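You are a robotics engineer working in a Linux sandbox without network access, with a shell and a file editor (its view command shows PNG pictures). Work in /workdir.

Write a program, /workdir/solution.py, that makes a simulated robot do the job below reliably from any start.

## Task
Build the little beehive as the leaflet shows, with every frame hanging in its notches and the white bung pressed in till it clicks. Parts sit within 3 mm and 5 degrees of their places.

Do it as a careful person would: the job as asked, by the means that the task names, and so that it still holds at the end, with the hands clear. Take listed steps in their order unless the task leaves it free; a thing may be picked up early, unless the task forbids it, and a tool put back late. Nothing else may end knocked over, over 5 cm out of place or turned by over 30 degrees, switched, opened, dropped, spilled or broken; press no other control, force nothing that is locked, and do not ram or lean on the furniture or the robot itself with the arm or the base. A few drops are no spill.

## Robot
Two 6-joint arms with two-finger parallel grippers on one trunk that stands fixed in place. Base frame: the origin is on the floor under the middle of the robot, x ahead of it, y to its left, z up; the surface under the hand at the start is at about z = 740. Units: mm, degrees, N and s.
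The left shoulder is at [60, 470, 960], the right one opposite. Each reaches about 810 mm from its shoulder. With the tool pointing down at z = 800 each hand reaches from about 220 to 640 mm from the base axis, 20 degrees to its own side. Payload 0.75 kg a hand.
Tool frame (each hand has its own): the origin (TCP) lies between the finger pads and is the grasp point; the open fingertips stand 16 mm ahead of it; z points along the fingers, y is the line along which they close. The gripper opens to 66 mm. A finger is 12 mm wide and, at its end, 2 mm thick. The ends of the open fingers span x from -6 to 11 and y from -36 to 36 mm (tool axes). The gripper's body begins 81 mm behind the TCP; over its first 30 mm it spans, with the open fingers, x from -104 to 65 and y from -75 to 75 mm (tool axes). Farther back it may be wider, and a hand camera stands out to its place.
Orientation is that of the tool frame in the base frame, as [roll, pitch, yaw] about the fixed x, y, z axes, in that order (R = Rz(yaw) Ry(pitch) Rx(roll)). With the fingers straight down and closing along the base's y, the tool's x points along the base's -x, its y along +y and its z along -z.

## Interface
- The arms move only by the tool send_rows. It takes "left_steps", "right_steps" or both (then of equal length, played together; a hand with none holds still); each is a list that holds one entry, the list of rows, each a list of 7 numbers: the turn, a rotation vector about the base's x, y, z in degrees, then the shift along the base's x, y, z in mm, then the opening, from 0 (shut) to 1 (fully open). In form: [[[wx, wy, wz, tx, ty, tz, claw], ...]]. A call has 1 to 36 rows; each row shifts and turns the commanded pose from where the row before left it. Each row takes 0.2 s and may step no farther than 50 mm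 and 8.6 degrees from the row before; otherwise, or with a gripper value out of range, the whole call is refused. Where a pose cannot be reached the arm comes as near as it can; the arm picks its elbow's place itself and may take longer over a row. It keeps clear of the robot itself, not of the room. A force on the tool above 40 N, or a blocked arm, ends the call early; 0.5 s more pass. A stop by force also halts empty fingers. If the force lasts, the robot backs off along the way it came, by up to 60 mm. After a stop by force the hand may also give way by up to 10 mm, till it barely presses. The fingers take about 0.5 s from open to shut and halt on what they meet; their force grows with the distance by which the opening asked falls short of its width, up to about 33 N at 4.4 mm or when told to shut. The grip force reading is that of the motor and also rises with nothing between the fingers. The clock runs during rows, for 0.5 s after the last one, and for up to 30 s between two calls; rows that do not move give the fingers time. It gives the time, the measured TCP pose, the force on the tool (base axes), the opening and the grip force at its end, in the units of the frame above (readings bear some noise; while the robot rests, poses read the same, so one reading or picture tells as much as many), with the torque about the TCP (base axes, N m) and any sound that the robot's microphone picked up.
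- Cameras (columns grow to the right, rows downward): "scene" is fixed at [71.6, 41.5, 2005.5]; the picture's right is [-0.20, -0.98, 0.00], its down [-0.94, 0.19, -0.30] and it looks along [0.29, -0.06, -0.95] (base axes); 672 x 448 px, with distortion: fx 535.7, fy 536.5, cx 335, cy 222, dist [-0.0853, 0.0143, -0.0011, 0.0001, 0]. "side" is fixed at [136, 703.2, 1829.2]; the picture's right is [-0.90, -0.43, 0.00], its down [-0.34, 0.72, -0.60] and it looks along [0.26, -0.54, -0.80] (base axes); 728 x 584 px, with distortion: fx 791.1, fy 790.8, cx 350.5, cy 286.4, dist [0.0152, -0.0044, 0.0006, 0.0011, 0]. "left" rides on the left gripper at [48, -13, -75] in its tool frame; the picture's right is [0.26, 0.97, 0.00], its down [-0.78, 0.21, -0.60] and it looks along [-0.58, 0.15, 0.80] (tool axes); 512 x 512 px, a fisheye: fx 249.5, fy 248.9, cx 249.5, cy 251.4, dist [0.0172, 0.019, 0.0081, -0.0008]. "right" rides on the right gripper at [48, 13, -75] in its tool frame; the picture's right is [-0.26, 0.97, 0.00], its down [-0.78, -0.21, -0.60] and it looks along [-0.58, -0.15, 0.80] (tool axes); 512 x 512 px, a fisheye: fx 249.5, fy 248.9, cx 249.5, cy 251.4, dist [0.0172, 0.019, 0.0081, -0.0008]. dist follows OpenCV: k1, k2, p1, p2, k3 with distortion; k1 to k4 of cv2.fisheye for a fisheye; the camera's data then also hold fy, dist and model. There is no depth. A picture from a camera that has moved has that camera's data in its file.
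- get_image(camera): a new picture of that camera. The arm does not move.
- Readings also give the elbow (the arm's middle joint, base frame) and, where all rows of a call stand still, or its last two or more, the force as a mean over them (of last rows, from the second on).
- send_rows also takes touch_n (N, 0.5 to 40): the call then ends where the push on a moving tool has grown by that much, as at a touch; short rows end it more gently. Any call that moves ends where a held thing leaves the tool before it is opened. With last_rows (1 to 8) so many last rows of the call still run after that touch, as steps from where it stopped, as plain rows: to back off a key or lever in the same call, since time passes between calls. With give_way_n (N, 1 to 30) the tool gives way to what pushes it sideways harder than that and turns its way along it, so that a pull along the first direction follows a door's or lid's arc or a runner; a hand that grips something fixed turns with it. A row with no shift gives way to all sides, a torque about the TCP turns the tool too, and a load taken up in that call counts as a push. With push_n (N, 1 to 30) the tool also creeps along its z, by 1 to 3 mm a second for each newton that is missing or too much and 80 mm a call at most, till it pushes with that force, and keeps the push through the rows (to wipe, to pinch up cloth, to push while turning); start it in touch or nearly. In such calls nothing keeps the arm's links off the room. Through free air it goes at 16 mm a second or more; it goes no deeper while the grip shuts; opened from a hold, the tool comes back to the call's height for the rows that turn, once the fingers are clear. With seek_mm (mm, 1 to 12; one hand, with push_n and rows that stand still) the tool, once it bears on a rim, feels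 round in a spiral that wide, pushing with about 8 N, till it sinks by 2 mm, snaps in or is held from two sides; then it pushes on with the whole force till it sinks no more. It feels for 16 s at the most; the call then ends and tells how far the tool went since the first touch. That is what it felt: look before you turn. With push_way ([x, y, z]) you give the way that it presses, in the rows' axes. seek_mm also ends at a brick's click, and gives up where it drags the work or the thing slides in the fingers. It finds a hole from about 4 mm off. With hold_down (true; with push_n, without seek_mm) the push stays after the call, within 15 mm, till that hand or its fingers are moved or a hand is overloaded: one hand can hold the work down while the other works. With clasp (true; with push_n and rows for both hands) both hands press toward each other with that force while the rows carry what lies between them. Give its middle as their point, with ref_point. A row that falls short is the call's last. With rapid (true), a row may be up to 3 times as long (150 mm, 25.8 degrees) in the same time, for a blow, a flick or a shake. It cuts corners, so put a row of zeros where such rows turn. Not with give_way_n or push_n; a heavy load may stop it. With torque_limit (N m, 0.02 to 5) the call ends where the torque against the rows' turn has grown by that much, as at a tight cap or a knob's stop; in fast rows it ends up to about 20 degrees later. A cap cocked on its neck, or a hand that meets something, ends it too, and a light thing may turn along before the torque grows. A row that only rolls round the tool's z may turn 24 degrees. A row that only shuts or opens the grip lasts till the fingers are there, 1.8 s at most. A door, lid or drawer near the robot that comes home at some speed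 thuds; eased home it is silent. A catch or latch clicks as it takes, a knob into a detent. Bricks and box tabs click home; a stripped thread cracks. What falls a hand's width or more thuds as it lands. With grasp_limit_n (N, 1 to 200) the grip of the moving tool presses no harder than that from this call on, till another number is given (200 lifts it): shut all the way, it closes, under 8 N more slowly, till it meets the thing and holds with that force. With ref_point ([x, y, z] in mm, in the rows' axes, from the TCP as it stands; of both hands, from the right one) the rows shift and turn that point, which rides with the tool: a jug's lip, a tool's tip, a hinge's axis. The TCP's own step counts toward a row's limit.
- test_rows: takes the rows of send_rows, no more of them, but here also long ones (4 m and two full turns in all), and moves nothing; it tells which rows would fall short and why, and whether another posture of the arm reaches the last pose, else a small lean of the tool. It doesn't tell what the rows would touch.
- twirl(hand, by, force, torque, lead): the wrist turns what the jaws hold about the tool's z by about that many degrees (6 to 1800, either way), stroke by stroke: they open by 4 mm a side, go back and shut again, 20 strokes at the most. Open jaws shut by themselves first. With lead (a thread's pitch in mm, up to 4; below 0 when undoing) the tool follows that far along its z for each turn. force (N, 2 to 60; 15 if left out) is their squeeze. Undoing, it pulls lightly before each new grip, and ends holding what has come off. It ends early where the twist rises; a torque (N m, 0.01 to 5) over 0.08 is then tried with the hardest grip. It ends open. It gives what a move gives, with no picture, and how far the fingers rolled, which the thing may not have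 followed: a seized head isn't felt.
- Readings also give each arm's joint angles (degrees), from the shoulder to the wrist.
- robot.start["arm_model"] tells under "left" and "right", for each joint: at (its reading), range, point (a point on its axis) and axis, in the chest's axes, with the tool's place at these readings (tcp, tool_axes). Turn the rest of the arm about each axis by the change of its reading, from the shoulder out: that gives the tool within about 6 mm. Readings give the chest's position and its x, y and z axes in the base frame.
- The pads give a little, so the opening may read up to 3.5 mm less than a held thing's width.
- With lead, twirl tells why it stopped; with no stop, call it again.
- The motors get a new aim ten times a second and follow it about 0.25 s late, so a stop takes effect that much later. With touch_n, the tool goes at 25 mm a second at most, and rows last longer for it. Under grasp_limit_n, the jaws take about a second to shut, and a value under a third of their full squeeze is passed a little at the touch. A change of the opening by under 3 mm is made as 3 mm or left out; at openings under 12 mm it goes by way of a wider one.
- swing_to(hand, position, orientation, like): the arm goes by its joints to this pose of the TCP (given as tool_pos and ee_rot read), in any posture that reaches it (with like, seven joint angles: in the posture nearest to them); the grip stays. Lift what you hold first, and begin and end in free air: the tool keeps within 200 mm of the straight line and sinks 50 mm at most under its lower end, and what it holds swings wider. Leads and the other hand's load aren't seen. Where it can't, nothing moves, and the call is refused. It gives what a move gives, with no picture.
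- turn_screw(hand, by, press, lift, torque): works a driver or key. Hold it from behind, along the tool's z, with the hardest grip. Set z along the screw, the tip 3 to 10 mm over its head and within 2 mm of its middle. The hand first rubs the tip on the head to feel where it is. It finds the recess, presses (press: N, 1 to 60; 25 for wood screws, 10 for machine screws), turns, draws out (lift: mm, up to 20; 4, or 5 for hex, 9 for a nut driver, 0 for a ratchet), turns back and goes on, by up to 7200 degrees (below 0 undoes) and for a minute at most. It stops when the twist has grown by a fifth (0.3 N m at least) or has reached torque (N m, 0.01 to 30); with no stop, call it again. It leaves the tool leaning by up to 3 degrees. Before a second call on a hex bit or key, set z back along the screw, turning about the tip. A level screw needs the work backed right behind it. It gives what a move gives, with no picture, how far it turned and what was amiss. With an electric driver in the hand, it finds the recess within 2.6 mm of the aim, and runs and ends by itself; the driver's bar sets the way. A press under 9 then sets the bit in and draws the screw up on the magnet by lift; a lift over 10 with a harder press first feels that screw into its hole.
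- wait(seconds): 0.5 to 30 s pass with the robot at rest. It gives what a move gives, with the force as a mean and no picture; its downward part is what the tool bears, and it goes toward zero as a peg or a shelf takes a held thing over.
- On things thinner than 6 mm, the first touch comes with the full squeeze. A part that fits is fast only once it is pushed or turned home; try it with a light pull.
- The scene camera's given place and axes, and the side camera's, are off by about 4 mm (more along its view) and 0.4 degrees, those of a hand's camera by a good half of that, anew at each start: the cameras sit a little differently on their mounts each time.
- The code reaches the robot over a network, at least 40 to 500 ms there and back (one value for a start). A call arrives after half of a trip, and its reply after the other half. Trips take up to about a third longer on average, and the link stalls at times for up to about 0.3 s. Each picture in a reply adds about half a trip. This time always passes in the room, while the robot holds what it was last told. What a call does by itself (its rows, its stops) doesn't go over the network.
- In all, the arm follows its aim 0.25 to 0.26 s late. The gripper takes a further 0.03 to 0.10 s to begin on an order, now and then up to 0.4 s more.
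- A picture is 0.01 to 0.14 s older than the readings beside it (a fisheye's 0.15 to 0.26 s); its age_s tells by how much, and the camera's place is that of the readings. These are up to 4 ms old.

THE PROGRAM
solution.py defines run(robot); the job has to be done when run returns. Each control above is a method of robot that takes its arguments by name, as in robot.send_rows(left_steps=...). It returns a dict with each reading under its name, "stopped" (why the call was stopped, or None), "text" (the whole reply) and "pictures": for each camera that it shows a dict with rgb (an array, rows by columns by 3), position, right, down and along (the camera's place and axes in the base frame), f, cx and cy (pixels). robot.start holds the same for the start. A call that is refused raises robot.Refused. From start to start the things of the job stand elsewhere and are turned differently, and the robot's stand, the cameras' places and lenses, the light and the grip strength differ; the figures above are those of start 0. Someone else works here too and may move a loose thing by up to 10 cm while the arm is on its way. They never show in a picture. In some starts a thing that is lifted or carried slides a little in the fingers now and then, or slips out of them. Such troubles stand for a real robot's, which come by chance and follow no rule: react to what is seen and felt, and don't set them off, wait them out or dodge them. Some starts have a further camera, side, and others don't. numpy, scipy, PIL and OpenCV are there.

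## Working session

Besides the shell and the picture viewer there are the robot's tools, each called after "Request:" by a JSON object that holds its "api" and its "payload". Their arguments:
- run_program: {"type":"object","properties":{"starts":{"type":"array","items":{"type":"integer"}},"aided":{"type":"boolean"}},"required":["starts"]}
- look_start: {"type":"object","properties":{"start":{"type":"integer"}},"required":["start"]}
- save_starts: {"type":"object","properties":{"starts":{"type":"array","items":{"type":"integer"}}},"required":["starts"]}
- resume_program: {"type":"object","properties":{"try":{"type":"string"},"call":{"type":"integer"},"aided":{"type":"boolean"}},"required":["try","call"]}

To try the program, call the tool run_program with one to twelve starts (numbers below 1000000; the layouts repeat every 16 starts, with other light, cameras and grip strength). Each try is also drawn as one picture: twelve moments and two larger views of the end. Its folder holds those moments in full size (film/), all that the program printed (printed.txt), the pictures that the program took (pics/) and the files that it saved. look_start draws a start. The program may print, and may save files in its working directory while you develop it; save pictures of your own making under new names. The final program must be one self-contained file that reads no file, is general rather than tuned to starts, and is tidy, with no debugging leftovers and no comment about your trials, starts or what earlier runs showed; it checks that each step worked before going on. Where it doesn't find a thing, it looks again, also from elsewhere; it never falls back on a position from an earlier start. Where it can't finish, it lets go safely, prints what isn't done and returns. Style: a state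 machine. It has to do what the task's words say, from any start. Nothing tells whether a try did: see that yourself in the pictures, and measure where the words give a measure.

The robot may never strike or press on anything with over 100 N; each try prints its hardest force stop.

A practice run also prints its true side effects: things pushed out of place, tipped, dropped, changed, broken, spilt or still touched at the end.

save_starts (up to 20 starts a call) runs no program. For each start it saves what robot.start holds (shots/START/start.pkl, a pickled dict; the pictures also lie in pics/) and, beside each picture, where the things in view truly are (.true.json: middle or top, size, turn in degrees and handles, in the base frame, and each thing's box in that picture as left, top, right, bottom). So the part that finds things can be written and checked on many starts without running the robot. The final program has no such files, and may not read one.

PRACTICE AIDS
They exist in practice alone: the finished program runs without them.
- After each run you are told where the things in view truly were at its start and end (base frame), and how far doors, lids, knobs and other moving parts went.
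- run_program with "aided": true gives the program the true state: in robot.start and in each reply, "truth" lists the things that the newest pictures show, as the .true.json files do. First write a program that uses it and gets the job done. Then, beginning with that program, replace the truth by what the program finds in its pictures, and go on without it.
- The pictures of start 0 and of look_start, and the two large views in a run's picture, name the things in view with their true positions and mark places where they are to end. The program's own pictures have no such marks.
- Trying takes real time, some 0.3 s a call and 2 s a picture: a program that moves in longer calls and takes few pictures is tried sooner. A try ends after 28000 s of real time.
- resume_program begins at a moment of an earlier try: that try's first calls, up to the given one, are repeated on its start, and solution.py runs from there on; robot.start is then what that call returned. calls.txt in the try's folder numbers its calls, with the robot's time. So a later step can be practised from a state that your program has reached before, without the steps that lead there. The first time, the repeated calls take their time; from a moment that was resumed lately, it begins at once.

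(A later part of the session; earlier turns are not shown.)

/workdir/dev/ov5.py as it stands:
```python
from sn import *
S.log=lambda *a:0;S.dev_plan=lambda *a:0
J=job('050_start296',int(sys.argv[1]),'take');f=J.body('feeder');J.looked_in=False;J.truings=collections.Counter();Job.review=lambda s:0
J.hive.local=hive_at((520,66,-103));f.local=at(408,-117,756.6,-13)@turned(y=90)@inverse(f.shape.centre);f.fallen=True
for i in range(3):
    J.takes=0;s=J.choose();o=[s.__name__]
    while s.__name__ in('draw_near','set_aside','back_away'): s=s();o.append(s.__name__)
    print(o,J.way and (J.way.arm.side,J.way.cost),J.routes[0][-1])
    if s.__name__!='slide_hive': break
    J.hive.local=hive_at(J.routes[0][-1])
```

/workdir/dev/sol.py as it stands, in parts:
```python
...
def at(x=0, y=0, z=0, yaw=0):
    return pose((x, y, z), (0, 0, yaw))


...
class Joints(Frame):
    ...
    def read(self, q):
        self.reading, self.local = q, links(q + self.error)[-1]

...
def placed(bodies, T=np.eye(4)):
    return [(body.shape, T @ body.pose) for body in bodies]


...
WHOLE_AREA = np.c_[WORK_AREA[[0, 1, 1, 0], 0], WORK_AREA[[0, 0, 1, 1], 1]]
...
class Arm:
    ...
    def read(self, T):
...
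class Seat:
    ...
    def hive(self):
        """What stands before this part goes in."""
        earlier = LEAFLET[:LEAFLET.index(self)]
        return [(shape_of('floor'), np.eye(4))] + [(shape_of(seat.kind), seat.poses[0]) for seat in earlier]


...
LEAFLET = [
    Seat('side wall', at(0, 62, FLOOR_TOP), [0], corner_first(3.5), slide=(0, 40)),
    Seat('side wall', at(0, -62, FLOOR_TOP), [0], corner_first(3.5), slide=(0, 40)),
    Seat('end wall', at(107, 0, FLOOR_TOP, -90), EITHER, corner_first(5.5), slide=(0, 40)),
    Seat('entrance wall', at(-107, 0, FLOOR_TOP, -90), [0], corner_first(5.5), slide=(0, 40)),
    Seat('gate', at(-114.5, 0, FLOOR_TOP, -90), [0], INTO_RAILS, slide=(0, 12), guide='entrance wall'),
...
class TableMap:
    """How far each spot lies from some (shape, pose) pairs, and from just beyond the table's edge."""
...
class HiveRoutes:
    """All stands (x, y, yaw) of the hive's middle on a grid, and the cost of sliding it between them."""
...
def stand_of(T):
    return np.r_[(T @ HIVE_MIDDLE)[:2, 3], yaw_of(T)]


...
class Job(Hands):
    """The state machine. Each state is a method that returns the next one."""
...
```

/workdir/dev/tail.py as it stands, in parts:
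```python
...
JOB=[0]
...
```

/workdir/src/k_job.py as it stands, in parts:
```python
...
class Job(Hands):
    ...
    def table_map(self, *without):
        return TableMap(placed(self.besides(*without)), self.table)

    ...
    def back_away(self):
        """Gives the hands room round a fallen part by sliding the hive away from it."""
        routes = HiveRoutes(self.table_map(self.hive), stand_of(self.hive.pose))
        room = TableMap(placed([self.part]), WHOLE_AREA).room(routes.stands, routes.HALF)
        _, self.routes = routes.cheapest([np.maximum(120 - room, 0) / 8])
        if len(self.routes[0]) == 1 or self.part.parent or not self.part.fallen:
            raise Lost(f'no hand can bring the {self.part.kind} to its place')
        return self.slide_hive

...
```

```bash
cd /workdir/dev; export OMP_NUM_THREADS=1 OPENBLAS_NUM_THREADS=1; cat ed.py; ls ../runs/053_start35/*.pkl | tail -5; ls ../runs/050_start296/take*.pkl; python3 - <<'E'
import re
p='/workdir/src/k_job.py';s=open(p).read()
a='''        """Gives the hands room round a fallen part by sliding the hive away from it."""
        routes = HiveRoutes(self.table_map(self.hive), stand_of(self.hive.pose))
        room = TableMap(placed([self.part]), WHOLE_AREA).room(routes.stands, routes.HALF)
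'''
b='''        """Gives the hands room round a fallen part, and beyond its top, by sliding the hive away."""
        routes = HiveRoutes(self.table_map(self.hive), stand_of(self.hive.pose))
        wanted = [(self.part.shape, self.part.pose @ at(z=z)) for z in (0, 80)]
        room = TableMap(wanted, WHOLE_AREA).room(routes.stands, routes.HALF)
'''
assert a in s
open(p,'w').write(s.replace(a,b))
E
./build.sh dev/tail.py; cat sn.py
```

```text
import glob
def sub(a,b):
    fs=[f for f in glob.glob('/workdir/src/*.py')+['/workdir/dev/tail.py'] if a in open(f).read()]
    assert len(fs)==1,(a,fs);s=open(fs[0]).read();assert s.count(a)==1,(a,s.count(a));open(fs[0],'w').write(s.replace(a,b))
def cut(a,b,new):
    fs=[f for f in glob.glob('/workdir/src/*.py')+['/workdir/dev/tail.py'] if a in open(f).read()]
    assert len(fs)==1,(a,fs);s=open(fs[0]).read();assert s.count(a)==1,(a,s.count(a));i=s.index(a);j=s.index(b,i+1) if b else len(s);open(fs[0],'w').write(s[:i]+new+s[j:])
../runs/053_start35/take0187.pkl
../runs/053_start35/take0287.pkl
../runs/053_start35/take0348.pkl
../runs/053_start35/take0403.pkl
../runs/053_start35/take0468.pkl
../runs/050_start296/take0044.pkl
../runs/050_start296/take0130.pkl
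../runs/050_start296/take0191.pkl
../runs/050_start296/take0242.pkl
../runs/050_start296/take0293.pkl
../runs/050_start296/take0351.pkl
../runs/050_start296/take0397.pkl
../runs/050_start296/take0450.pkl
../runs/050_start296/take0489.pkl
../runs/050_start296/take0530.pkl
../runs/050_start296/take0575.pkl
../runs/050_start296/take0662.pkl
../runs/050_start296/take0729.pkl
../runs/050_start296/take0816.pkl
import sys,os,pickle,functools;sys.path[:0]=['/workdir','/workdir/dev'];os.makedirs('/tmp/rp',exist_ok=True);os.chdir('/tmp/rp')
import solution as S,rec,cv2,numpy as np
from solution import *
os.chdir('/workdir/dev');S.dev_match=S.dev_snap=lambda *a:0;S.dev_find=lambda r,x:x
class Up(pickle.Unpickler):
    def persistent_load(s,p): return {'class':lambda n:getattr(S,n),'shape':S.shape_of,'seat':S.LEAFLET.__getitem__,'robot':lambda _:None}[p[0]](p[1])
def job(d,n,tag='m'): return Up(open(f'/workdir/runs/{d}/{tag}{n:04d}.pkl','rb')).load()
@functools.lru_cache(None)
def index(d):
    c=f'/workdir/runs/{d}/index.npy'
    if not os.path.exists(c): np.save(c,index0(d))
    return np.load(c)
def index0(d):
    f=open(f'/workdir/runs/{d}/rec.pkl','rb');o=[0]*int(open(f'/workdir/runs/{d}/log.txt').read(20).split()[0])
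    while True:
        o.append(f.tell())
        try: pickle.load(f)
        except Exception: return o
def call(d,n): f=open(f'/workdir/runs/{d}/rec.pkl','rb');f.seek(index(d)[n]);return pickle.load(f)
def shot(d,n):
    J=job(d,n);_,kw,r=call(d,n);c=kw['camera'];P=Picture(r['pictures'][c],J.cameras[c])
    if hasattr(J,'mask_hands'): J.mask_hands(P)
    return J,P
def draw(J,P,box=None,w=700,kinds=None,h=None):
    E=Edges.of(P,J.besides());B=J.besides()
    if box is None:
        p=E.pixel[[B[i].kind in kinds for i in E.body]] if kinds else E.pixel;c=(p.min(0)+p.max(0))/2;r=np.ptp(p,axis=0).max()/2+12;box=(*(c-r),*(c+r))
    x0,y0,x1,y1=box;k=w/(x1-x0);im=np.uint8(np.clip(np.exp(P.logs)-25,0,255))[:,:,::-1].copy();im[cv2.morphologyEx(P.hidden,cv2.MORPH_GRADIENT,np.ones((2,2)))>0]=(120,120,0)
    im=cv2.warpAffine(im,np.array([[k,0,-k*x0],[0,k,-k*y0]]),(w,h or int(round(k*(y1-y0)))),flags=cv2.INTER_CUBIC)
    for p,t in zip((E.pixel-(x0,y0))*k,E.along): cv2.line(im,np.int32((p-1.5*t)*16).tolist(),np.int32((p+1.5*t)*16).tolist(),(255,0,255) if k<2.5 else (255,255,0),1,cv2.LINE_AA,4)
    return im
def show(A,c=2):
    c=min(c,len(A));A=list(A)+[A[0]*0]*(-len(A)%c);cv2.imwrite('/workdir/dev/a.png',np.vstack([np.hstack(A[i:i+c]) for i in range(0,len(A),c)]))
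def rep(J): return ' '.join(f'{b.kind[:3]}{b.match:.1f}/{b.shown:.0f}'.replace('0.','.') for b in J.besides() if b.shown)
```

```bash
cd /workdir/dev; export OMP_NUM_THREADS=1 OPENBLAS_NUM_THREADS=1; grep "== take" ../runs/050_start296/log.txt | cut -c1-60; time timeout 300 python3 ov5.py 351 2>&1 | tail -8; ls ../runs/053_start35/seek*; cat ../runs/053_start35/log.txt | grep -n "TRACE" | head -5
```

```text
44 t118 == take side wall left grip [-22.5   0.0  88.6] tilt
130 t288 == take side wall left grip [-2.2  0.0 86.5] tilt 2
191 t404 == take end wall left grip [-37.5   0.0  96.6] tilt
242 t508 == take entrance wall left grip [ 2.2 -0.0 94.5] ti
293 t605 == take gate left grip [ -0.0 -11.2  56.5] tilt 20 
351 t718 == take feeder right grip [ 3.1  0.0 89.4] tilt 30 
397 t811 == take excluder left grip [ -0.0 -24.9   4.9] tilt
450 t922 == take frame left grip [ -0.0 -42.2   5.9] tilt 20
489 t996 == take frame left grip [ -0.0 -22.2   5.9] tilt 20
530 t1075 == take frame left grip [-0.0 -2.2  5.9] tilt 20 l
575 t1160 == take frame left grip [ -0.0 -19.4   5.0] tilt 1
662 t1330 == take crown board right grip [12.2 -0.0 26.4] ti
729 t1458 == take bung left grip [-9.8  0.0 27.0] tilt 50 le
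816 t1636 == take roof right grip [ 0.1  0.0 57.5] tilt 30 l
['draw_near', 'set_aside', 'back_away', 'slide_hive'] None [580.0  66.0 -50.5]
['draw_near', 'set_aside', 'take'] ('right', np.float64(1.8173016554379775)) [580.0  66.0 -50.5]
../runs/053_start35/seek0050.pkl
../runs/053_start35/seek0498.pkl
33:56 t146 TRACE side wall 0 [536.7 192.6 754.6] z [-1.0  0.2  0.1] yaw 81 tilt 82 [([524.0, 190.0, 775.0], -90.0, 64), ([583.0, 281.0, 798.0], -90.0, 0)]
35:58 t154 TRACE side wall 0.78 [528.9 193.8 775.5] z [-0.9 -0.0  0.4] yaw -90 tilt 64 [([524.0, 190.0, 775.0], -90.0, 64), ([583.0, 281.0, 798.0], -90.0, 0)]
37:60 t173 TRACE side wall 0.79 [528.9 194.0 775.2] z [-0.9 -0.0  0.4] yaw -90 tilt 63 [([524.0, 190.0, 775.0], -90.0, 64), ([583.0, 281.0, 798.0], -90.0, 0)]
278:504 t1082 TRACE feeder 0 [ 392.0 -215.3  775.3] z [0.9 0.2 0.3] yaw 53 tilt 75 [([386.0, -222.0, 757.0], -172.0, 90)]
280:507 t1092 TRACE feeder 0.84 [ 395.4 -219.8  756.3] z [-1.0 -0.2 -0.0] yaw -163 tilt 90 [([386.0, -222.0, 757.0], -172.0, 90)]
real	0m15.411s
user	0m15.289s
sys	0m0.076s
```

```bash
cd /workdir/dev; cat > resume.txt <<'E'
053_start35/seek0498
JOB[0]=J;J.looked_in=False;J.truings=collections.Counter();Job.open_seats=lambda s:[seat for seat in LEAFLET if seat not in s.fitted] if len(s.fitted)<7 else []
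E
```

```text
(no output)
```

Request:
{"api": "resume_program", "payload": {"try": "053_start35", "call": 498, "aided": true}}

```text
start 35: the program ran to its end; ended at 1432 s after 92 calls; force stops 0; side effects: none; picture: runs/060_start35/film.png
truly, at the start (base frame, mm): hive floor middle [489.0, -54.0, 809.0], turned -85.0 degrees; notched side wall middle [531.0, 281.0, 798.0], turned -90.0 degrees; notched side wall middle [583.0, 281.0, 798.0], turned -90.0 degrees; end wall middle [479.0, 213.0, 798.0], turned -90.0 degrees; entrance wall middle [475.0, 349.0, 798.0], turned -90.0 degrees; wax frame middle [331.0, 352.0, 808.0], turned -78.0 degrees; wax frame middle [341.0, 309.0, 808.0], turned -78.0 degrees; wax frame middle [350.0, 267.0, 808.0], turned -78.0 degrees; wax frame middle [360.0, 224.0, 808.0], turned -78.0 degrees; queen excluder middle [369.0, 181.0, 802.0], turned -78.0 degrees; candy feeder middle [325.0, -167.0, 782.0], turned 128.0 degrees; entrance gate middle [281.0, 57.0, 770.0], turned -68.0 degrees; crown board middle [312.0, -415.0, 751.0], turned -80.0 degrees; hive roof middle [512.0, -428.0, 768.0], turned 90.0 degrees; feed hole bung middle [298.0, -258.0, 750.0], turned -82.0 degrees; small parts block middle [301.0, 35.0, 753.0], turned -68.0 degrees
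truly, at the end (base frame, mm): hive floor middle [440.0, -3.0, 809.0], turned -117.0 degrees; notched side wall middle [375.0, 6.0, 802.0], turned -117.0 degrees; notched side wall middle [487.0, -48.0, 802.0], turned -117.0 degrees; end wall middle [383.0, -116.0, 802.0], turned -27.0 degrees; entrance wall middle [481.0, 79.0, 802.0], turned 153.0 degrees; wax frame middle [331.0, 352.0, 808.0], turned -78.0 degrees; wax frame middle [341.0, 309.0, 808.0], turned -78.0 degrees; wax frame middle [350.0, 267.0, 808.0], turned -78.0 degrees; wax frame middle [360.0, 224.0, 808.0], turned -78.0 degrees; queen excluder middle [369.0, 181.0, 802.0], turned -78.0 degrees; candy feeder middle [386.0, -222.0, 757.0], turned -172.0 degrees; entrance gate middle [487.0, 91.0, 778.0], turned 153.0 degrees; crown board middle [312.0, -415.0, 751.0], turned -80.0 degrees; hive roof middle [512.0, -428.0, 768.0], turned 90.0 degrees; feed hole bung middle [298.0, -258.0, 750.0], turned -82.0 degrees
Setback: the right hand finds no free way
Setback: the right hand finds no free way
Setback: the right hand finds no free way
Setback: the right hand finds no free way
Setback: the right hand finds no free way
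Setback: the right hand finds no free way
Setback: the right hand finds no free way
Setback: the right hand finds no free way
Setback: the right hand finds no free way
Setback: the right hand finds no free way
Setback: the right hand finds no free way
Not fitted: feeder, excluder, frame, frame, frame, frame, crown board, bung, roof
```

```bash
cd /workdir; cut -c1-200 runs/060_start35/log.txt | head -50; ls runs/060_start35/*.pkl; cat src/j_hands.py
```

```text
498 t0 RESUMED 053_start35/seek0498
498 t0 == survey feeder 
498 t0 == seek feeder 
505 t1085   look right.8 lea.0 roo1.0 sid.7 sid.8 end.9 ent.4 cra.5 fra.5 fra.8 exc.2 cro1.0 flo.8 bun.9
505 t1085 TRACE feeder 0 [ 393.5 -216.6  767.5] z [-1.0 -0.2  0.0] yaw 105 tilt 89 [([386.0, -222.0, 757.0], -172.0, 90)]
508 t1095   look right.9 lea.2 roo.9 sid.9 end1.0 cro.8 flo.8 bun1.0
508 t1095 TRACE feeder 0.9 [ 395.5 -219.4  756.6] z [ 1.0  0.2 -0.0] yaw -79 tilt 90 [([386.0, -222.0, 757.0], -172.0, 90)]
510 t1113   look right.8 lea.2 roo1.0 sid.7 end.3 cra.7 cro1.0 flo.7 blo.8 bun.9
510 t1113 TRACE feeder 0.83 [ 394.9 -219.5  756.4] z [-1.0 -0.2 -0.0] yaw 169 tilt 90 [([386.0, -222.0, 757.0], -172.0, 90)]
510 t1113 VOTE 1 0.27 [21.7 48.4 59.2]
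510 t1113 VOTE 1 0.48 [40.4 50.9 50.8]
510 t1113 == choose feeder 
511 t1113   look scene.8 lea1.0 roo.8 rac.7 sid.7 sid.9 end.9 ent.6 cra.9 fra.6 fra.7 fra.6 fra.4 exc.9 cro.9 fee.9 flo.7 blo.9
511 t1113 == draw_near feeder 
511 t1113 == set_aside feeder 
511 t1113 == take feeder right grip [ 5.4 -0.0 89.7] tilt 48 lean 0 slide 0 cost 4.3
511 t1113 TROUBLE the right hand finds no free way
511 t1113 == recover feeder 
514 t1149 == choose feeder 
515 t1149   look scene.8 lea1.0 roo.8 rac.7 sid.7 sid.9 end.9 ent.6 cra.9 fra.6 fra.7 fra.6 fra.4 exc.9 cro.9 fee.9 flo.7 blo.9 bun.8
515 t1149 == draw_near feeder 
515 t1149 == set_aside feeder 
515 t1149 == take feeder right grip [ 4.5 -0.0 89.7] tilt 50 lean 0 slide 0 cost 4.3
515 t1149 TROUBLE the right hand finds no free way
515 t1149 == recover feeder 
518 t1157 == choose feeder 
519 t1157   look scene.8 lea1.0 roo.8 rac.7 sid.7 sid.9 end.9 ent.6 cra.9 fra.5 fra.7 fra.6 fra.4 exc.9 cro.9 fee.9 flo.7 blo.9 bun.5
519 t1157 == draw_near feeder 
519 t1157 == set_aside feeder 
519 t1157 == take feeder right grip [ 4.5 -0.0 89.7] tilt 50 lean 0 slide 0 cost 5.3
519 t1157 TROUBLE the right hand finds no free way
519 t1157 == recover feeder 
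522 t1165 == choose feeder 
523 t1165   look scene.8 lea1.0 roo.8 rac.7 sid.7 sid.9 end.9 ent.6 cra.9 fra.5 fra.8 fra.6 fra.4 exc.9 cro.9 fee.9 flo.7 blo.9 bun.7
523 t1165 == draw_near feeder 
523 t1165 == set_aside feeder 
523 t1165 == seek feeder 
529 t1185   look right.8 lea.0 roo1.0 sid.8 sid.8 end.9 ent.7 fra.4 fra.6 exc.2 cro.9 flo.7 bun.9
529 t1185 TRACE feeder 0 [ 393.8 -218.3  768.6] z [-1.0 -0.3  0.0] yaw -73 tilt 90 [([386.0, -222.0, 757.0], -172.0, 90)]
532 t1195   look right.9 lea.1 roo.9 sid.9 end1.0 cro.9 flo.8 bun1.0
532 t1195 TRACE feeder 0.86 [ 394.8 -219.7  756.5] z [-1.0 -0.2 -0.0] yaw 151 tilt 90 [([386.0, -222.0, 757.0], -172.0, 90)]
534 t1214   look right.8 lea.2 roo1.0 sid.7 end.8 cra.7 cro1.0 flo.7 blo.8 bun1.0
534 t1214 TRACE feeder 0.84 [ 394.8 -219.6  756.3] z [-1.0 -0.2 -0.0] yaw 173 tilt 90 [([386.0, -222.0, 757.0], -172.0, 90)]
534 t1214 VOTE 1 0.27 [25.2 45.9 57.7]
534 t1214 VOTE 1 0.48 [42.1 52.0 54.4]
534 t1214 == choose feeder 
535 t1214   look scene.8 lea1.0 roo.8 rac.7 sid.7 sid.9 end.9 ent.6 cra.9 fra.5 fra.7 fra.6 fra.4 exc.9 cro.9 fee.9 flo.7 blo.9
535 t1214 == draw_near feeder 
535 t1214 == set_aside feeder 
535 t1214 == take feeder right grip [ 3.9 -0.0 90.0] tilt 48 lean 0 slide 0 cost 4.6
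runs/060_start35/choose0510.pkl
runs/060_start35/choose0514.pkl
runs/060_start35/choose0518.pkl
runs/060_start35/choose0522.pkl
runs/060_start35/choose0534.pkl
runs/060_start35/choose0538.pkl
runs/060_start35/choose0542.pkl
runs/060_start35/choose0546.pkl
runs/060_start35/choose0558.pkl
runs/060_start35/choose0562.pkl
runs/060_start35/choose0566.pkl
runs/060_start35/choose0570.pkl
runs/060_start35/choose0581.pkl
runs/060_start35/choose0585.pkl
runs/060_start35/draw_near0511.pkl
runs/060_start35/draw_near0515.pkl
runs/060_start35/draw_near0519.pkl
runs/060_start35/draw_near0523.pkl
runs/060_start35/draw_near0535.pkl
runs/060_start35/draw_near0539.pkl
runs/060_start35/draw_near0543.pkl
runs/060_start35/draw_near0547.pkl
runs/060_start35/draw_near0559.pkl
runs/060_start35/draw_near0563.pkl
runs/060_start35/draw_near0567.pkl
runs/060_start35/draw_near0571.pkl
runs/060_start35/draw_near0582.pkl
runs/060_start35/draw_near0586.pkl
runs/060_start35/finish0589.pkl
runs/060_start35/m0501.pkl
runs/060_start35/m0502.pkl
runs/060_start35/m0505.pkl
runs/060_start35/m0508.pkl
runs/060_start35/m0510.pkl
runs/060_start35/m0511.pkl
runs/060_start35/m0515.pkl
runs/060_start35/m0519.pkl
runs/060_start35/m0523.pkl
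runs/060_start35/m0525.pkl
runs/060_start35/m0526.pkl
runs/060_start35/m0529.pkl
runs/060_start35/m0532.pkl
runs/060_start35/m0534.pkl
runs/060_start35/m0535.pkl
runs/060_start35/m0539.pkl
runs/060_start35/m0543.pkl
runs/060_start35/m0547.pkl
runs/060_start35/m0549.pkl
runs/060_start35/m0550.pkl
runs/060_start35/m0553.pkl
runs/060_start35/m0556.pkl
runs/060_start35/m0558.pkl
runs/060_start35/m0559.pkl
runs/060_start35/m0563.pkl
runs/060_start35/m0567.pkl
runs/060_start35/m0571.pkl
runs/060_start35/m0573.pkl
runs/060_start35/m0574.pkl
runs/060_start35/m0576.pkl
runs/060_start35/m0579.pkl
runs/060_start35/m0581.pkl
runs/060_start35/m0582.pkl
runs/060_start35/m0586.pkl
runs/060_start35/rec.pkl
runs/060_start35/recover0511.pkl
runs/060_start35/recover0515.pkl
runs/060_start35/recover0519.pkl
runs/060_start35/recover0535.pkl
runs/060_start35/recover0539.pkl
runs/060_start35/recover0543.pkl
runs/060_start35/recover0559.pkl
runs/060_start35/recover0563.pkl
runs/060_start35/recover0567.pkl
runs/060_start35/recover0582.pkl
runs/060_start35/recover0586.pkl
runs/060_start35/seek0498.pkl
runs/060_start35/seek0523.pkl
runs/060_start35/seek0547.pkl
runs/060_start35/seek0571.pkl
runs/060_start35/set_aside0511.pkl
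runs/060_start35/set_aside0515.pkl
runs/060_start35/set_aside0519.pkl
runs/060_start35/set_aside0523.pkl
runs/060_start35/set_aside0535.pkl
runs/060_start35/set_aside0539.pkl
runs/060_start35/set_aside0543.pkl
runs/060_start35/set_aside0547.pkl
runs/060_start35/set_aside0559.pkl
runs/060_start35/set_aside0563.pkl
runs/060_start35/set_aside0567.pkl
runs/060_start35/set_aside0571.pkl
runs/060_start35/set_aside0582.pkl
runs/060_start35/set_aside0586.pkl
runs/060_start35/survey0498.pkl
runs/060_start35/take0511.pkl
runs/060_start35/take0515.pkl
runs/060_start35/take0519.pkl
runs/060_start35/take0535.pkl
runs/060_start35/take0539.pkl
runs/060_start35/take0543.pkl
runs/060_start35/take0559.pkl
runs/060_start35/take0563.pkl
runs/060_start35/take0567.pkl
runs/060_start35/take0582.pkl
runs/060_start35/take0586.pkl


# ---------------------------------------------------------------------------------------------------- handling

IN_HAND = np.array([0.8, 0.02, 0.8, 0.04, 1.6, 0.04])     # a held thing slides along the pads and swivels on them
RATTLE = (0.4, 0.4, 0, 0, 0, 0.2)
SLID = np.array([3, 3, 0, 0, 0, 3.5])
CREEP = np.array([0.15, 0.5, 0, 0, 0, 0.1])
JOLT = np.array([1, 2, 0, 0, 0, 1])
LOOSE = ('feeder', 'excluder', 'frame')     # these have room to creep across the hive


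def play_of(part):
    """How far from its seat a part may settle when it is let go; what hangs, hangs plumb."""
    return np.array([1, 1.8 if part.kind in LOOSE else 1, 2, 1, 0.25 if part.kind in ('frame', 'excluder') else 1, 1])


def misfit(part, goal):
    """How far, at most, a part's corners lie beside and above where they would be at the goal."""
    rim = part.shape.corners * (1, 1, 0) * (part.kind != 'bung')
    miss = apply(part.pose, rim) - apply(goal, rim)
    return norm(miss[:, :2], axis=1).max(), miss[:, 2].max()


class Hands(Bench):
    """Taking, sliding, steering and letting go of things."""

    def widest_gap(self, grip, T, gaps, obstacles):
        return max(gaps, key=lambda gap: min(grip.room(T, obstacles, gap), 3) + gap / 20)

    def reach_for(self, arm, body, grip, lean=0):
        """Puts the open fingers round a thing."""
        def goal(height):
            return arm.within_reach(grip.hover(body, height) @ body.pose @ turned(x=lean) @ grip.tool)

        tips = inverse(grip.tool) @ pose(apply(grip.tool, FINGERTIP))
        if body is self.hive or not self.other(arm).load and apart(self.other(arm).tool.pose, goal(0))[0] < 330:
            self.park(self.other(arm))
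        self.post(arm, goal(HOVER))
        self.confirm(arm, body)
        if not lean:
            gap = self.widest_gap(grip, body.pose, (8, 12, 18, 24), self.obstacles())
            arm.opening = min(grip.width + min(gap, 14 if self.other(arm).load else gap), FULL_OPENING)
        arm.way_out = grip.hover(body, 1)[:3, 3]
        for height in (38, 0):
            arm.guide(tips, goal(height) @ tips)
        self.confirm(arm, body, POOR_MATCH)
        if apart(arm.tool.pose @ tips, goal(0) @ tips)[0] > 1.2:
            arm.guide(tips, goal(0) @ tips)
        if apart(arm.tool.pose @ tips, goal(0) @ tips)[0] > (7 if body.root.kind == 'rack' else 4.5):
            raise Setback(f'the fingers did not get round the {body.kind}')

    def shut_on(self, arm, body, grip):
        arm.relax()
        arm.open_to(0)
        if not max(grip.width - 4.5, 0.5) < arm.width < grip.width + 3:
            self.doubtful.append(body.root)
            raise Setback(f'the fingers missed the {body.kind}')

    def grasp(self, arm, part, grip, lean=0):
        """Shuts a hand on a part, which squares itself between the pads and rides with the tool from then on."""
        self.failures[arm, grip] += 1
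        self.reach_for(arm, part, grip, lean)
        self.shut_on(arm, part, grip)
        if part.parent is not self.hive and not part.fallen:
            part.home = part.parent, flat(part.local, part.local[2, 3])
        part.root.loosen(ON_TABLE)
        skew = inverse(arm.tool.pose @ PAD) @ part.pose @ turned(x=lean) @ grip.tool @ PAD
        squared = pose(skew[:3, 3] * (1, 0, 1), turn_of(skew) * (0, 1, 0))
        part.put(arm.tool, PAD @ squared @ inverse(grip.tool @ PAD), (0.05,) * 6)
        part.loosen((0, 0.3, 0, 0.5, 0, 0.5), grip.tool @ PAD)
        arm.load, arm.grip, arm.way_out, arm.clicks = part, grip, UP, 0

    def let_go(self, arm):
        """Opens as far as there is room, and draws the fingers clear."""
        arm.relax()
        here = Grip(arm.tool.pose, arm.width + 1)
        arm.open_to(here.width + self.widest_gap(here, np.eye(4), (4, 7, 10, 16), self.obstacles()))
        arm.load = None
        arm.rise(45, arm.way_out)
        self.rock_free(arm, here.tool)
        arm.way_out = UP

    def rock_free(self, arm, start):
        """A hand that is weighed down on its way out has something caught on a finger: it goes back and rocks."""
        for angle in (8, 10, 12, 14, 14):
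            if arm.force[2] < -8 and apart(start, arm.tool.pose)[0] < 37:
                rocking = [start @ PAD @ turned(x=roll) @ inverse(PAD) for roll in (0, angle, -angle, 0)]
                path = arm.line(*rocking, pose(45 * arm.way_out) @ start, spacing=12)
                if arm.can_follow(path):
                    arm.follow(path, np.zeros(6))

    def slide(self, body, grips, path):
        """Slides a thing over the table along as much of a path as one grip allows."""
        others, options = self.obstacles(body), []
        for arm, grip in itertools.product(self.arms, grips):
            costs = effort(arm.posture(path @ grip.tool))
            count = np.r_[costs, np.inf].argmax()
            if count > 1:
                options.append((grip.cost + costs[:count].max() + self.failures[arm, grip], count, arm, grip))
        best = np.inf, 0, None, None
        for cost, count, arm, grip in sorted(options, key=lambda option: option[0]):
            if cost < best[0] and min(grip.room(body.pose, self.obstacles(), 10),
                                      grip.room(at(z=HOVER) @ body.pose, others, FULL_OPENING) - 5) > 0.8:
                count = next((i for i in range(count) if grip.room(path[i], others, 16) < 6), count)
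                cost += (count < len(path)) * 3 * len(path) / max(count - 1, 1e-9)
                best = min(best, (cost, count, arm, grip), key=lambda option: option[0])
        _, count, arm, grip = best
        if count < 2:
            raise Setback(f'no hand can slide the {body.kind}')
        self.failures[arm, grip] += 1
        self.reach_for(arm, body, grip)
        if grip.shut:
            self.shut_on(arm, body, grip)
        else:
            arm.open_to(grip.width + 5)
        pivot, lag = at(*(grip.tool @ PAD)[:3, 3]), np.eye(4)
        doubt = Doubt(body, SLID, [turned(z=angle) for angle in (-7, 7, -14, 14)], pivot)
        stretches, urge = np.array_split(path[1:count], (count + 3) // 5), np.zeros(6)
        for stretch in stretches + [path[count - 1:count]] * 2:
            postures = arm.line(*(stretch @ lag @ grip.tool), spacing=12)
            body.hand_to(arm.tool)
            try:
                arm.follow(postures, urge)
            finally:
                body.put(None, flat(body.pose, TABLE_Z), 2 * ON_TABLE)
                body.loosen(SLID, pivot)
            self.look([arm], doubt)
            skew = inverse(body.pose @ pivot) @ arm.tool.pose @ inverse(grip.tool) @ pivot
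            twist, slip = yaw_of(skew), norm(skew[:2, 3])
            lag, urge = pivot @ turned(z=twist) @ inverse(pivot), 0.9 * (urge + postures[-1] - arm.joints.reading)
            distance, angle = apart(body.pose, path[count - 1])
            dev_slide(self, arm, body, grip, stretch[-1])  # DEV
            if distance < 6 and angle < 3:
                self.failures[arm, grip] -= 1
                break
            working_loose = abs(twist) > 20 or grip.shut and (slip > 10 or arm.width > grip.width + 3)
            if working_loose or norm(arm.force) > 28 or self.agreement(body) < GOOD_MATCH - 0.1:
                break
        self.let_go(arm)
        body.loosen(SLID, pivot)
        for part in self.group(body):
            part.loosen(RATTLE)
        arm.open_to(FULL_OPENING)
        self.look([arm], doubt)
        if not self.sees(body):
            self.doubtful.append(body)

    def post_watcher(self, arm, spot, tools, side, nearest):
        """Brings the free hand to where its camera sees a spot, clear of the working hand's poses, if it can."""
        watcher = self.other(arm)
        try:
            self.post(watcher, self.view_of(watcher, spot, self.hive, tools, side, nearest, lowest=0))
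            return [watcher, arm]
        except Setback:
            if not watcher.command_known:
                raise
            self.park(watcher)
            return [arm]

    def watch(self, eyes, part, slip=1, thorough=False):
        """Looks where a held part is now; if thorough, also far along its handle.
        False if the pictures should show it and don't."""
        pad, down = inverse(part.local) @ PAD, -part.parent.pose[2, :3] * (1, 0, 1)
        spread = IN_HAND * (1, 1, 1, 1, 0.15 if part.kind == 'bung' else 1, 1)      # the bung gives no leverage
        swivels = [turned(y=angle) for angle in sorted(range(-91, 92, 13), key=abs) if abs(angle) < 30 or part.fallen]
        doubt = Doubt(part, 4 * spread, [swivels[0], pose(8 * down), pose(16 * down), *swivels[1:]], pad)
        if thorough:
            length, along = np.ptp(part.shape.bounds, axis=0)[:2].max(), np.cross(down, (0, 1, 0))
            shifts = [pose(shift * along) for shift in (-12, 12, -24, 24, -36, 36) if abs(shift) < length / 4]
            doubt = doubt._replace(guesses=doubt.guesses + [A @ B for B in swivels for A in shifts], enough=SURE_MATCH)
        part.loosen(slip * spread, pad)
        self.look(eyes, Doubt(self.hive, 4 * ON_TABLE), doubt)
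        return part.match > POOR_MATCH or part.shown < 25

    def steer(self, eyes, goal, station):
        """Brings a held part to a pose (a function of the belief) by sight. False if it snags on the way."""
        arm = eyes[-1]
        part, grasp, high = arm.load, arm.load.local, 0
        for _ in range(4):
            arm.guide(part.local, goal(), station.free, insist=high > 2, within=0.6 * station.within)
            self.hive.loosen((0.3 if station.free else 0.6) * ON_TABLE)
            if not self.watch(eyes, part, 0.5 if station.free else 1):
                return False
            aside, high = misfit(part, goal())
            dev_steer(self, arm, goal())  # DEV
            if aside < station.within and high < 2 + min(station.spare, 5):
                return True
            if high > 3 and (misfit(part, arm.tool.pose @ grasp)[1] > 2.5 or arm.force[2] > 12):
                break
        return aside < station.within + 1 and high < 3 + station.spare
```

```bash
cd /workdir; sed -n 255,377p src/i_bench.py; sed -n 90,235p src/g_grips.py
```

```text
                break
        return part.found

    def note_rest(self, part):
        """A fallen part may stand on the table like any other, or rest on the hive and ride with it."""
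        if max(apart(part.pose, flat(part.pose, TABLE_Z))) < 2.5:
            part.put(None, flat(part.pose, TABLE_Z), ON_TABLE)
            part.fallen = False
        elif margin_in(outline(self.hive.shape, self.hive.pose), apply(part.pose, part.shape.edge)[:, :2], 2).any():
            part.hand_to(self.hive)

    def confirm(self, arm, body, least=GOOD_MATCH - 0.05):
        """Makes sure, from where the hand is, that a thing is still in its place."""
        saved, before, root = self.belief.save(), body.pose, body.root
        doubts = [Doubt(root, 5 * ON_TABLE)]
        root.loosen(2 * ON_TABLE)
        if body is not root:
            body.loosen(0.5 * IN_STAND)
            doubts.append(Doubt(body, 4 * IN_STAND, [turned(x=-7.5), turned(x=7.5), at(-12), at(12)]))
        self.look([arm], *doubts)
        if max(self.agreement(root), body.match) < least or root.shown > 50 and root.match < least - 0.1:
            self.belief.restore(saved)
            self.doubtful.append(root)
            raise Setback(f'the {body.kind} is not where it was')
        distance, angle = apart(before, body.pose)
        if distance > 12 or angle > 6 and body.kind != 'bung':
            raise Setback(f'the {body.kind} has moved')

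    def view_of(self, arm, spot, root, keep_from=(), side=(0, 0), nearest=150, lowest=ABOVE_ALL, slant=45):
        """A tool pose from which the arm's camera sees a spot on a thing, if it can from a side (a level direction)."""
        toward = spot[:2] - arm.shoulder.pose[:2, 3]
        bearing = np.degrees(np.arctan2(toward[1], toward[0]))
        views = []
        for swing, tilt, distance in itertools.product(range(-75, 76, 15), (15, 30, 42, 54), range(nearest, 450, 30)):
            T = at(yaw=bearing + swing) @ turned(y=180 - tilt)
            T[:3, 3] = spot - apply(T, CAMERA_MOUNT[arm.side][:3, 3] + distance * unit(np.array([-0.2, 0, 1])))
            askew = unit(T[:2, 2]) @ side
            views.append((distance / 100 + abs(tilt - slant) / 40 + askew + 0.5 * effort(arm.posture(T)), T))
        hands = [(shape_of('hand'), T) for T in (self.other(arm).tool.pose, *keep_from)]
        things, screens = self.obstacles(arm.tool), placed(self.besides(root, *(each.tool for each in self.arms)))
        sights, best = spot + np.array(list(itertools.product((-30, 0, 30), (-30, 0, 30), [0]))), (np.inf, None)
        for cost, T in sorted(views, key=lambda view: view[0]):
            if cost >= best[0]:
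                break
            points, eye = apply(T, hand_skin(FULL_OPENING)), apply(T, CAMERA_MOUNT[arm.side][:3, 3])
            if points[:, 2].min() < TABLE_Z + lowest:
                continue
            depth = cast(unit(sights - eye), [(shape, pose(-eye) @ S) for shape, S in screens])[0]
            cost += 4 * np.mean(depth < norm(sights - eye, axis=1))
            if (cost < best[0] and clearance(points, things, 40) >= 40 and clearance(points, hands, 55) >= 55
                    and (not self.other(arm).load or self.route(arm, T) is not None)):
                best = cost, T
        if best[1] is None:
            raise Setback(f'the {arm.side} hand finds no place to look from')
        return best[1]

    # ------------------------------------------------------------------------------------------------ getting about

    def route(self, arm, goal, margin=22):
        """Postures that lift the hand and its load, cross over everything and come down on the goal; else None."""
        start, points = arm.tool.pose, hand_skin(round(max(arm.opening, arm.width)))
        if arm.load:
            points = np.vstack([points, apply(arm.load.local, skin(arm.load.kind, 20))])
        other = self.other(arm).tool
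        things = self.obstacles(arm.tool, other)
        hand = [(shape_of('hand'), other.pose)] + placed(self.group(other))
        berth = clearance(apply(start, points), hand, margin + 18) - 5
        inward = unit((arm.shoulder.pose - start)[:2, 3])
        for retreat, height in itertools.product((0, 90), (ABOVE_ALL, 165, 205, 250, 135, 30)):
            A, B = (arm.within_reach(at(z=max(0, TABLE_Z + height - apply(T, points)[:, 2].min())) @ T)
                    for T in (start, goal))
            back = at(*retreat * inward) @ A
            for crossing in arm.crossings(back, B):
                up, down = arm.line(A, spacing=35), arm.line(goal, start=B, spacing=30)
                path = np.vstack([up, arm.line(back, start=A, spacing=35)[:-1], crossing[1:], down])
                path[:, 4] = np.minimum(path[:, 4], max(122, arm.joints.reading[4], path[-1, 4]))     # the load may tip
                if strain(path).max() < max(1.15, strain(path[0]) + 0.1) and abs(np.diff(path, axis=0)).max() < 25:
                    swept = np.array([apply(arm.pose_at(q), points) for q in path])
                    if (all(clearance(moment, things, margin) >= margin for moment in swept[len(up) - 1:-len(down)])
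                            and all(clearance(moment, hand, berth) >= berth for moment in swept)):
                        return path
        return None

    def go(self, arm, goal, margins=(22, 10)):
        """Takes the roomiest route to a goal. False if none is free."""
        for margin in margins:
            path = self.route(arm, goal, margin)
            if path is not None:
                arm.follow(path)
                return True
        return False

    def travel(self, arm, goal):
        """Goes to a goal, and parks the other hand first if that is in the way."""
        if not self.go(arm, goal, [22]):
            if not self.other(arm).load:
                self.park(self.other(arm))
            if not self.go(arm, goal):
                raise Setback(f'the {arm.side} hand finds no free way')

    def is_parked(self, arm):
        return abs(arm.joints.reading - arm.parked).max() < 6

    def park(self, arm):
        """Parks a hand, and the other one first if that is empty and in the way."""
        def parks(each):
            return self.is_parked(each) or self.go(each, each.pose_at(each.parked))

        if not (parks(arm) or not self.other(arm).load and parks(self.other(arm)) and parks(arm)):
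            raise Setback(f'the {arm.side} hand finds no free way out')

    def park_both(self):
        for arm in self.arms:
            self.park(arm)

    def post(self, arm, goal):
        arm.opening = FULL_OPENING
        self.travel(arm, goal)

    def inspect(self, arm, body, side=(0, 0), doubts=()):
        corners = np.vstack([apply(part.pose, part.shape.corners) for part in self.group(body)])
        self.post(arm, self.view_of(arm, (corners.min(0) + corners.max(0)) / 2, body.root, side=side))
        return self.look([arm], *doubts)
    'floor': [((x, y, POST_TOP), yaw, 23.4, (-4, 4, 8, 12), 20, 3)
              for x in (-107, 107) for y in (-62, 62) for yaw in (0, 90)],
}
WEIGHT = {'side wall': 1.0, 'end wall': 0.55, 'entrance wall': 0.55, 'feeder': 0.6, 'crown board': 1.0, 'roof': 3.0,
          'floor': 10.0}
TILTS = (-20, 0, 10, 20, 30, 40, 50, 60, 68)
HOVER = 55
MOST_BURDEN = 1420


class Grip:
    """Where the tool is in a thing's axes while it holds the thing, with the fingers shut on it or loosely round it."""

    def __init__(self, tool, width, cost=0, shut=True):
        self.tool, self.width, self.cost, self.shut = tool, width, cost, shut

    def skin(self, gap):
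        return apply(self.tool, hand_skin(round(min(self.width + gap, FULL_OPENING))))

    def room(self, T, obstacles, gap):
        """The gripper's clearance, opened by this gap, while the thing is at T."""
        return clearance(apply(T, self.skin(gap)), obstacles, 8)

    def hover(self, body, height=HOVER):
        """The shift that takes the hand so far off a thing: upward, or backward off one that has fallen."""
        return pose(height * (-body.pose @ self.tool if body.fallen else body.pose)[:3, 2])


@functools.lru_cache(None)
def grips_of(kind):
    grips = []
    for top, yaw, width, places, depth, more in HANDLES[kind]:
        for side, place, tilt in itertools.product((0, 180), places, TILTS):
            sin, cos = np.sin(np.radians(tilt)), np.cos(np.radians(tilt))
            tool = at(*top, yaw + side) @ tool_pose((place, 0, 5.5 * abs(sin) - depth - more * cos), 0, tilt)
            lever = apply(tool, -7 * UP) - top if kind == 'floor' else (tool @ PAD)[:3, 3]
            grip = Grip(tool, width, (norm(lever[:2]) * WEIGHT.get(kind, 0.4) / 50) ** 2 + ((tilt - 15) / 55) ** 2)
            if grip.room(np.eye(4), [(shape_of(kind), np.eye(4))], 5) > 1:
                grips.append(grip)
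    return grips


@functools.lru_cache(None)
def pinches_of(kind):
    """Grips, from any side, on any bit of a part that fits between the fingers; for a part that has fallen."""
    def consider(solid, axis, pads):
        tool = pads @ turned(z=rng.choice(EITHER)) @ inverse(PAD)
        contact = 4 * (shape.distances(apply(tool, pad))[:, solid] < 0).sum()
        lever = norm(pads[:3, 3] - shape.mass_centre) * WEIGHT.get(kind, 0.4)
        pinch = Grip(tool, 2 * shape.half[solid, axis], (80 + lever) / max(contact, 1))
        if contact > 35 and pinch.room(np.eye(4), [(shape, pose(z * tool[:3, 2])) for z in (0, 3)], 5) > 0.8:
            pinches[pinch] = solid, axis, pads

    shape, rng, pinches = shape_of(kind), np.random.default_rng(0), {}
    pad = FINGERTIP - np.array(list(itertools.product(range(-5, 6, 2), [0], range(2, 20, 2))))
    for solid, axis in rng.choice(np.argwhere(shape.half < 25), 15000):
        across, is_round = np.eye(3)[axis], shape.round[solid]
        spot = shape.middle[solid] + shape.half[solid] * rng.uniform(-1, 1, 3) * (1 - across) * (UP if is_round else 1)
        squared = at(*spot, is_round * rng.uniform(0, 360)) @ turned(*np.cross((0, 90, 0), across))
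        consider(solid, axis, squared @ turned(y=rng.uniform(0, 360)))
    if kind == 'feeder':        # on its side, it offers little but a slanting pinch on its bar
        for x, z, tilt in rng.uniform((0, 76, 30), (10, 83, 62), (1500, 3)):
            consider(4, 1, turned(z=rng.choice(EITHER)) @ tool_pose((x, 0, z), 0, tilt) @ PAD)
    for solid, axis, pads in itertools.cycle(list(pinches.values())):
        if len(pinches) > 5000:
            return list(pinches)
        consider(solid, axis, pads @ pose(rng.normal(0, (3, 0, 3)), rng.normal(0, (0, 15, 0))))


@functools.lru_cache(None)
def grips_beside(pinch, kind):
    """The grips that leave room for another hand that holds a part by this pinch, and what their tightness costs."""
    holder, costs = spatial.cKDTree(pinch.skin(6)), {}
    for grip in grips_of(kind):
        points = np.vstack([grip.skin(14), grip.skin(50) - 45 * grip.tool[:3, 2]])
        room = holder.query(points, distance_upper_bound=30)[0].min()
        if room > 10:
            costs[grip] = (25 / room) ** 2
    return costs


@functools.lru_cache(None)
def ways_into(seat):
    """(grip, the part's pose in the hive, the height at which the fingers let go, cost) for all that fit."""
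    ways = []
    for grip, T in itertools.product(grips_of(seat.kind), seat.poses):
        for slide in np.unique(np.linspace(seat.least_slide, seat.most_slide, 5 if seat.most_slide > 10 else 2)):
            room = grip.room(at(z=slide) @ T, seat.hive, 4)
            if room > 1:
                ways.append((grip, T, slide, grip.cost + 0.4 * slide / max(seat.most_slide, 1) + max(0, 4 - room) / 6))
                break
    return ways


def effort(q):
    """The cost of working in these postures."""
    awkward = strain(q)
    return np.where(awkward < 1, 2 * awkward ** 4, np.inf)


# What taking a part by some grip costs, how the part leans then, and the pinch by which the other hand holds it out.
Pick = collections.namedtuple('Pick', 'cost lean pinch', defaults=(0, 0, None))


def direct_picks(arm, part, grips, obstacles, lean=0, gap=12):
    """Those of some grips by which an arm can take a part from where it is, with their picks, the best first."""
    lift = 25 if part.root.kind in ('rack', 'block', part.kind) else 100
    T, tools = part.pose @ turned(x=lean), np.array([grip.tool for grip in grips])
    low, high = (arm.posture(part.lifted(T, height) @ tools) for height in (0, lift))
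    costs = np.maximum(effort(low), effort(high)) / 2 + (lean / 8) ** 2
    if not part.parent:
        costs[burden(low, part) > MOST_BURDEN] = np.inf
    for grip, cost in sorted(zip(grips, costs), key=lambda pair: pair[0].cost + pair[1]):
        if (cost < np.inf and grip.room(T, obstacles, gap + 3.5 * abs(lean)) > 1.5
                and grip.room(grip.hover(part) @ T, obstacles, FULL_OPENING) > 6):
            yield grip, Pick(cost, lean)


def handed_picks(giver, part, obstacles, failures):
    """Grips and picks by which a fallen part can be taken over from the other hand, once that has pinched it."""
    failed = [pinch.tool for pinch in pinches_of(part.kind) if failures[giver, pinch]]
    pinches = direct_picks(giver, part, pinches_of(part.kind), obstacles)
    for pinch, pick in itertools.islice((pair for pair in pinches if grips_beside(pair[0], part.kind)), 60):
        cost = 1 + pinch.cost + pick.cost + sum(sum(apart(pinch.tool, T)) < 40 for T in failed)
        for grip, tightness in grips_beside(pinch, part.kind).items():
            yield grip, Pick(cost + tightness, 0, pinch)


def picks_of(arm, other, part, obstacles, failures):
    """An arm's cheapest pick for each grip. A wall that is too far away can be tipped toward the arm in its rack."""
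    leans = (0, -7, 7, -13, 13) if part.root.kind == 'rack' else (0,)
    picks = [pair for lean in leans for pair in direct_picks(arm, part, grips_of(part.kind), obstacles, lean)]
    if part.fallen:
        picks += itertools.islice(direct_picks(arm, part, pinches_of(part.kind), obstacles), 60)
        picks += handed_picks(other, part, obstacles, failures)
    return dict(sorted(picks, key=lambda pair: -pair[1].cost))


def hooks_of(kind):
    """Grips that are rolled toward either finger: too skew to lift a thing, but good to draw it over the table."""
    hooks = []
    for grip, roll in itertools.product(grips_of(kind), (-30, -20, -10, 0, 10, 20, 30)):
        rise = (grip.width / 2 + 7) * abs(np.sin(np.radians(roll)))
        tool = at(z=rise) @ grip.tool @ pose(FINGERTIP, (roll, 0, 0)) @ pose(-FINGERTIP)
        hooks.append(Grip(tool, grip.width + abs(roll) / 4, grip.cost + (roll / 20) ** 2, shut=not roll))
    return hooks
```

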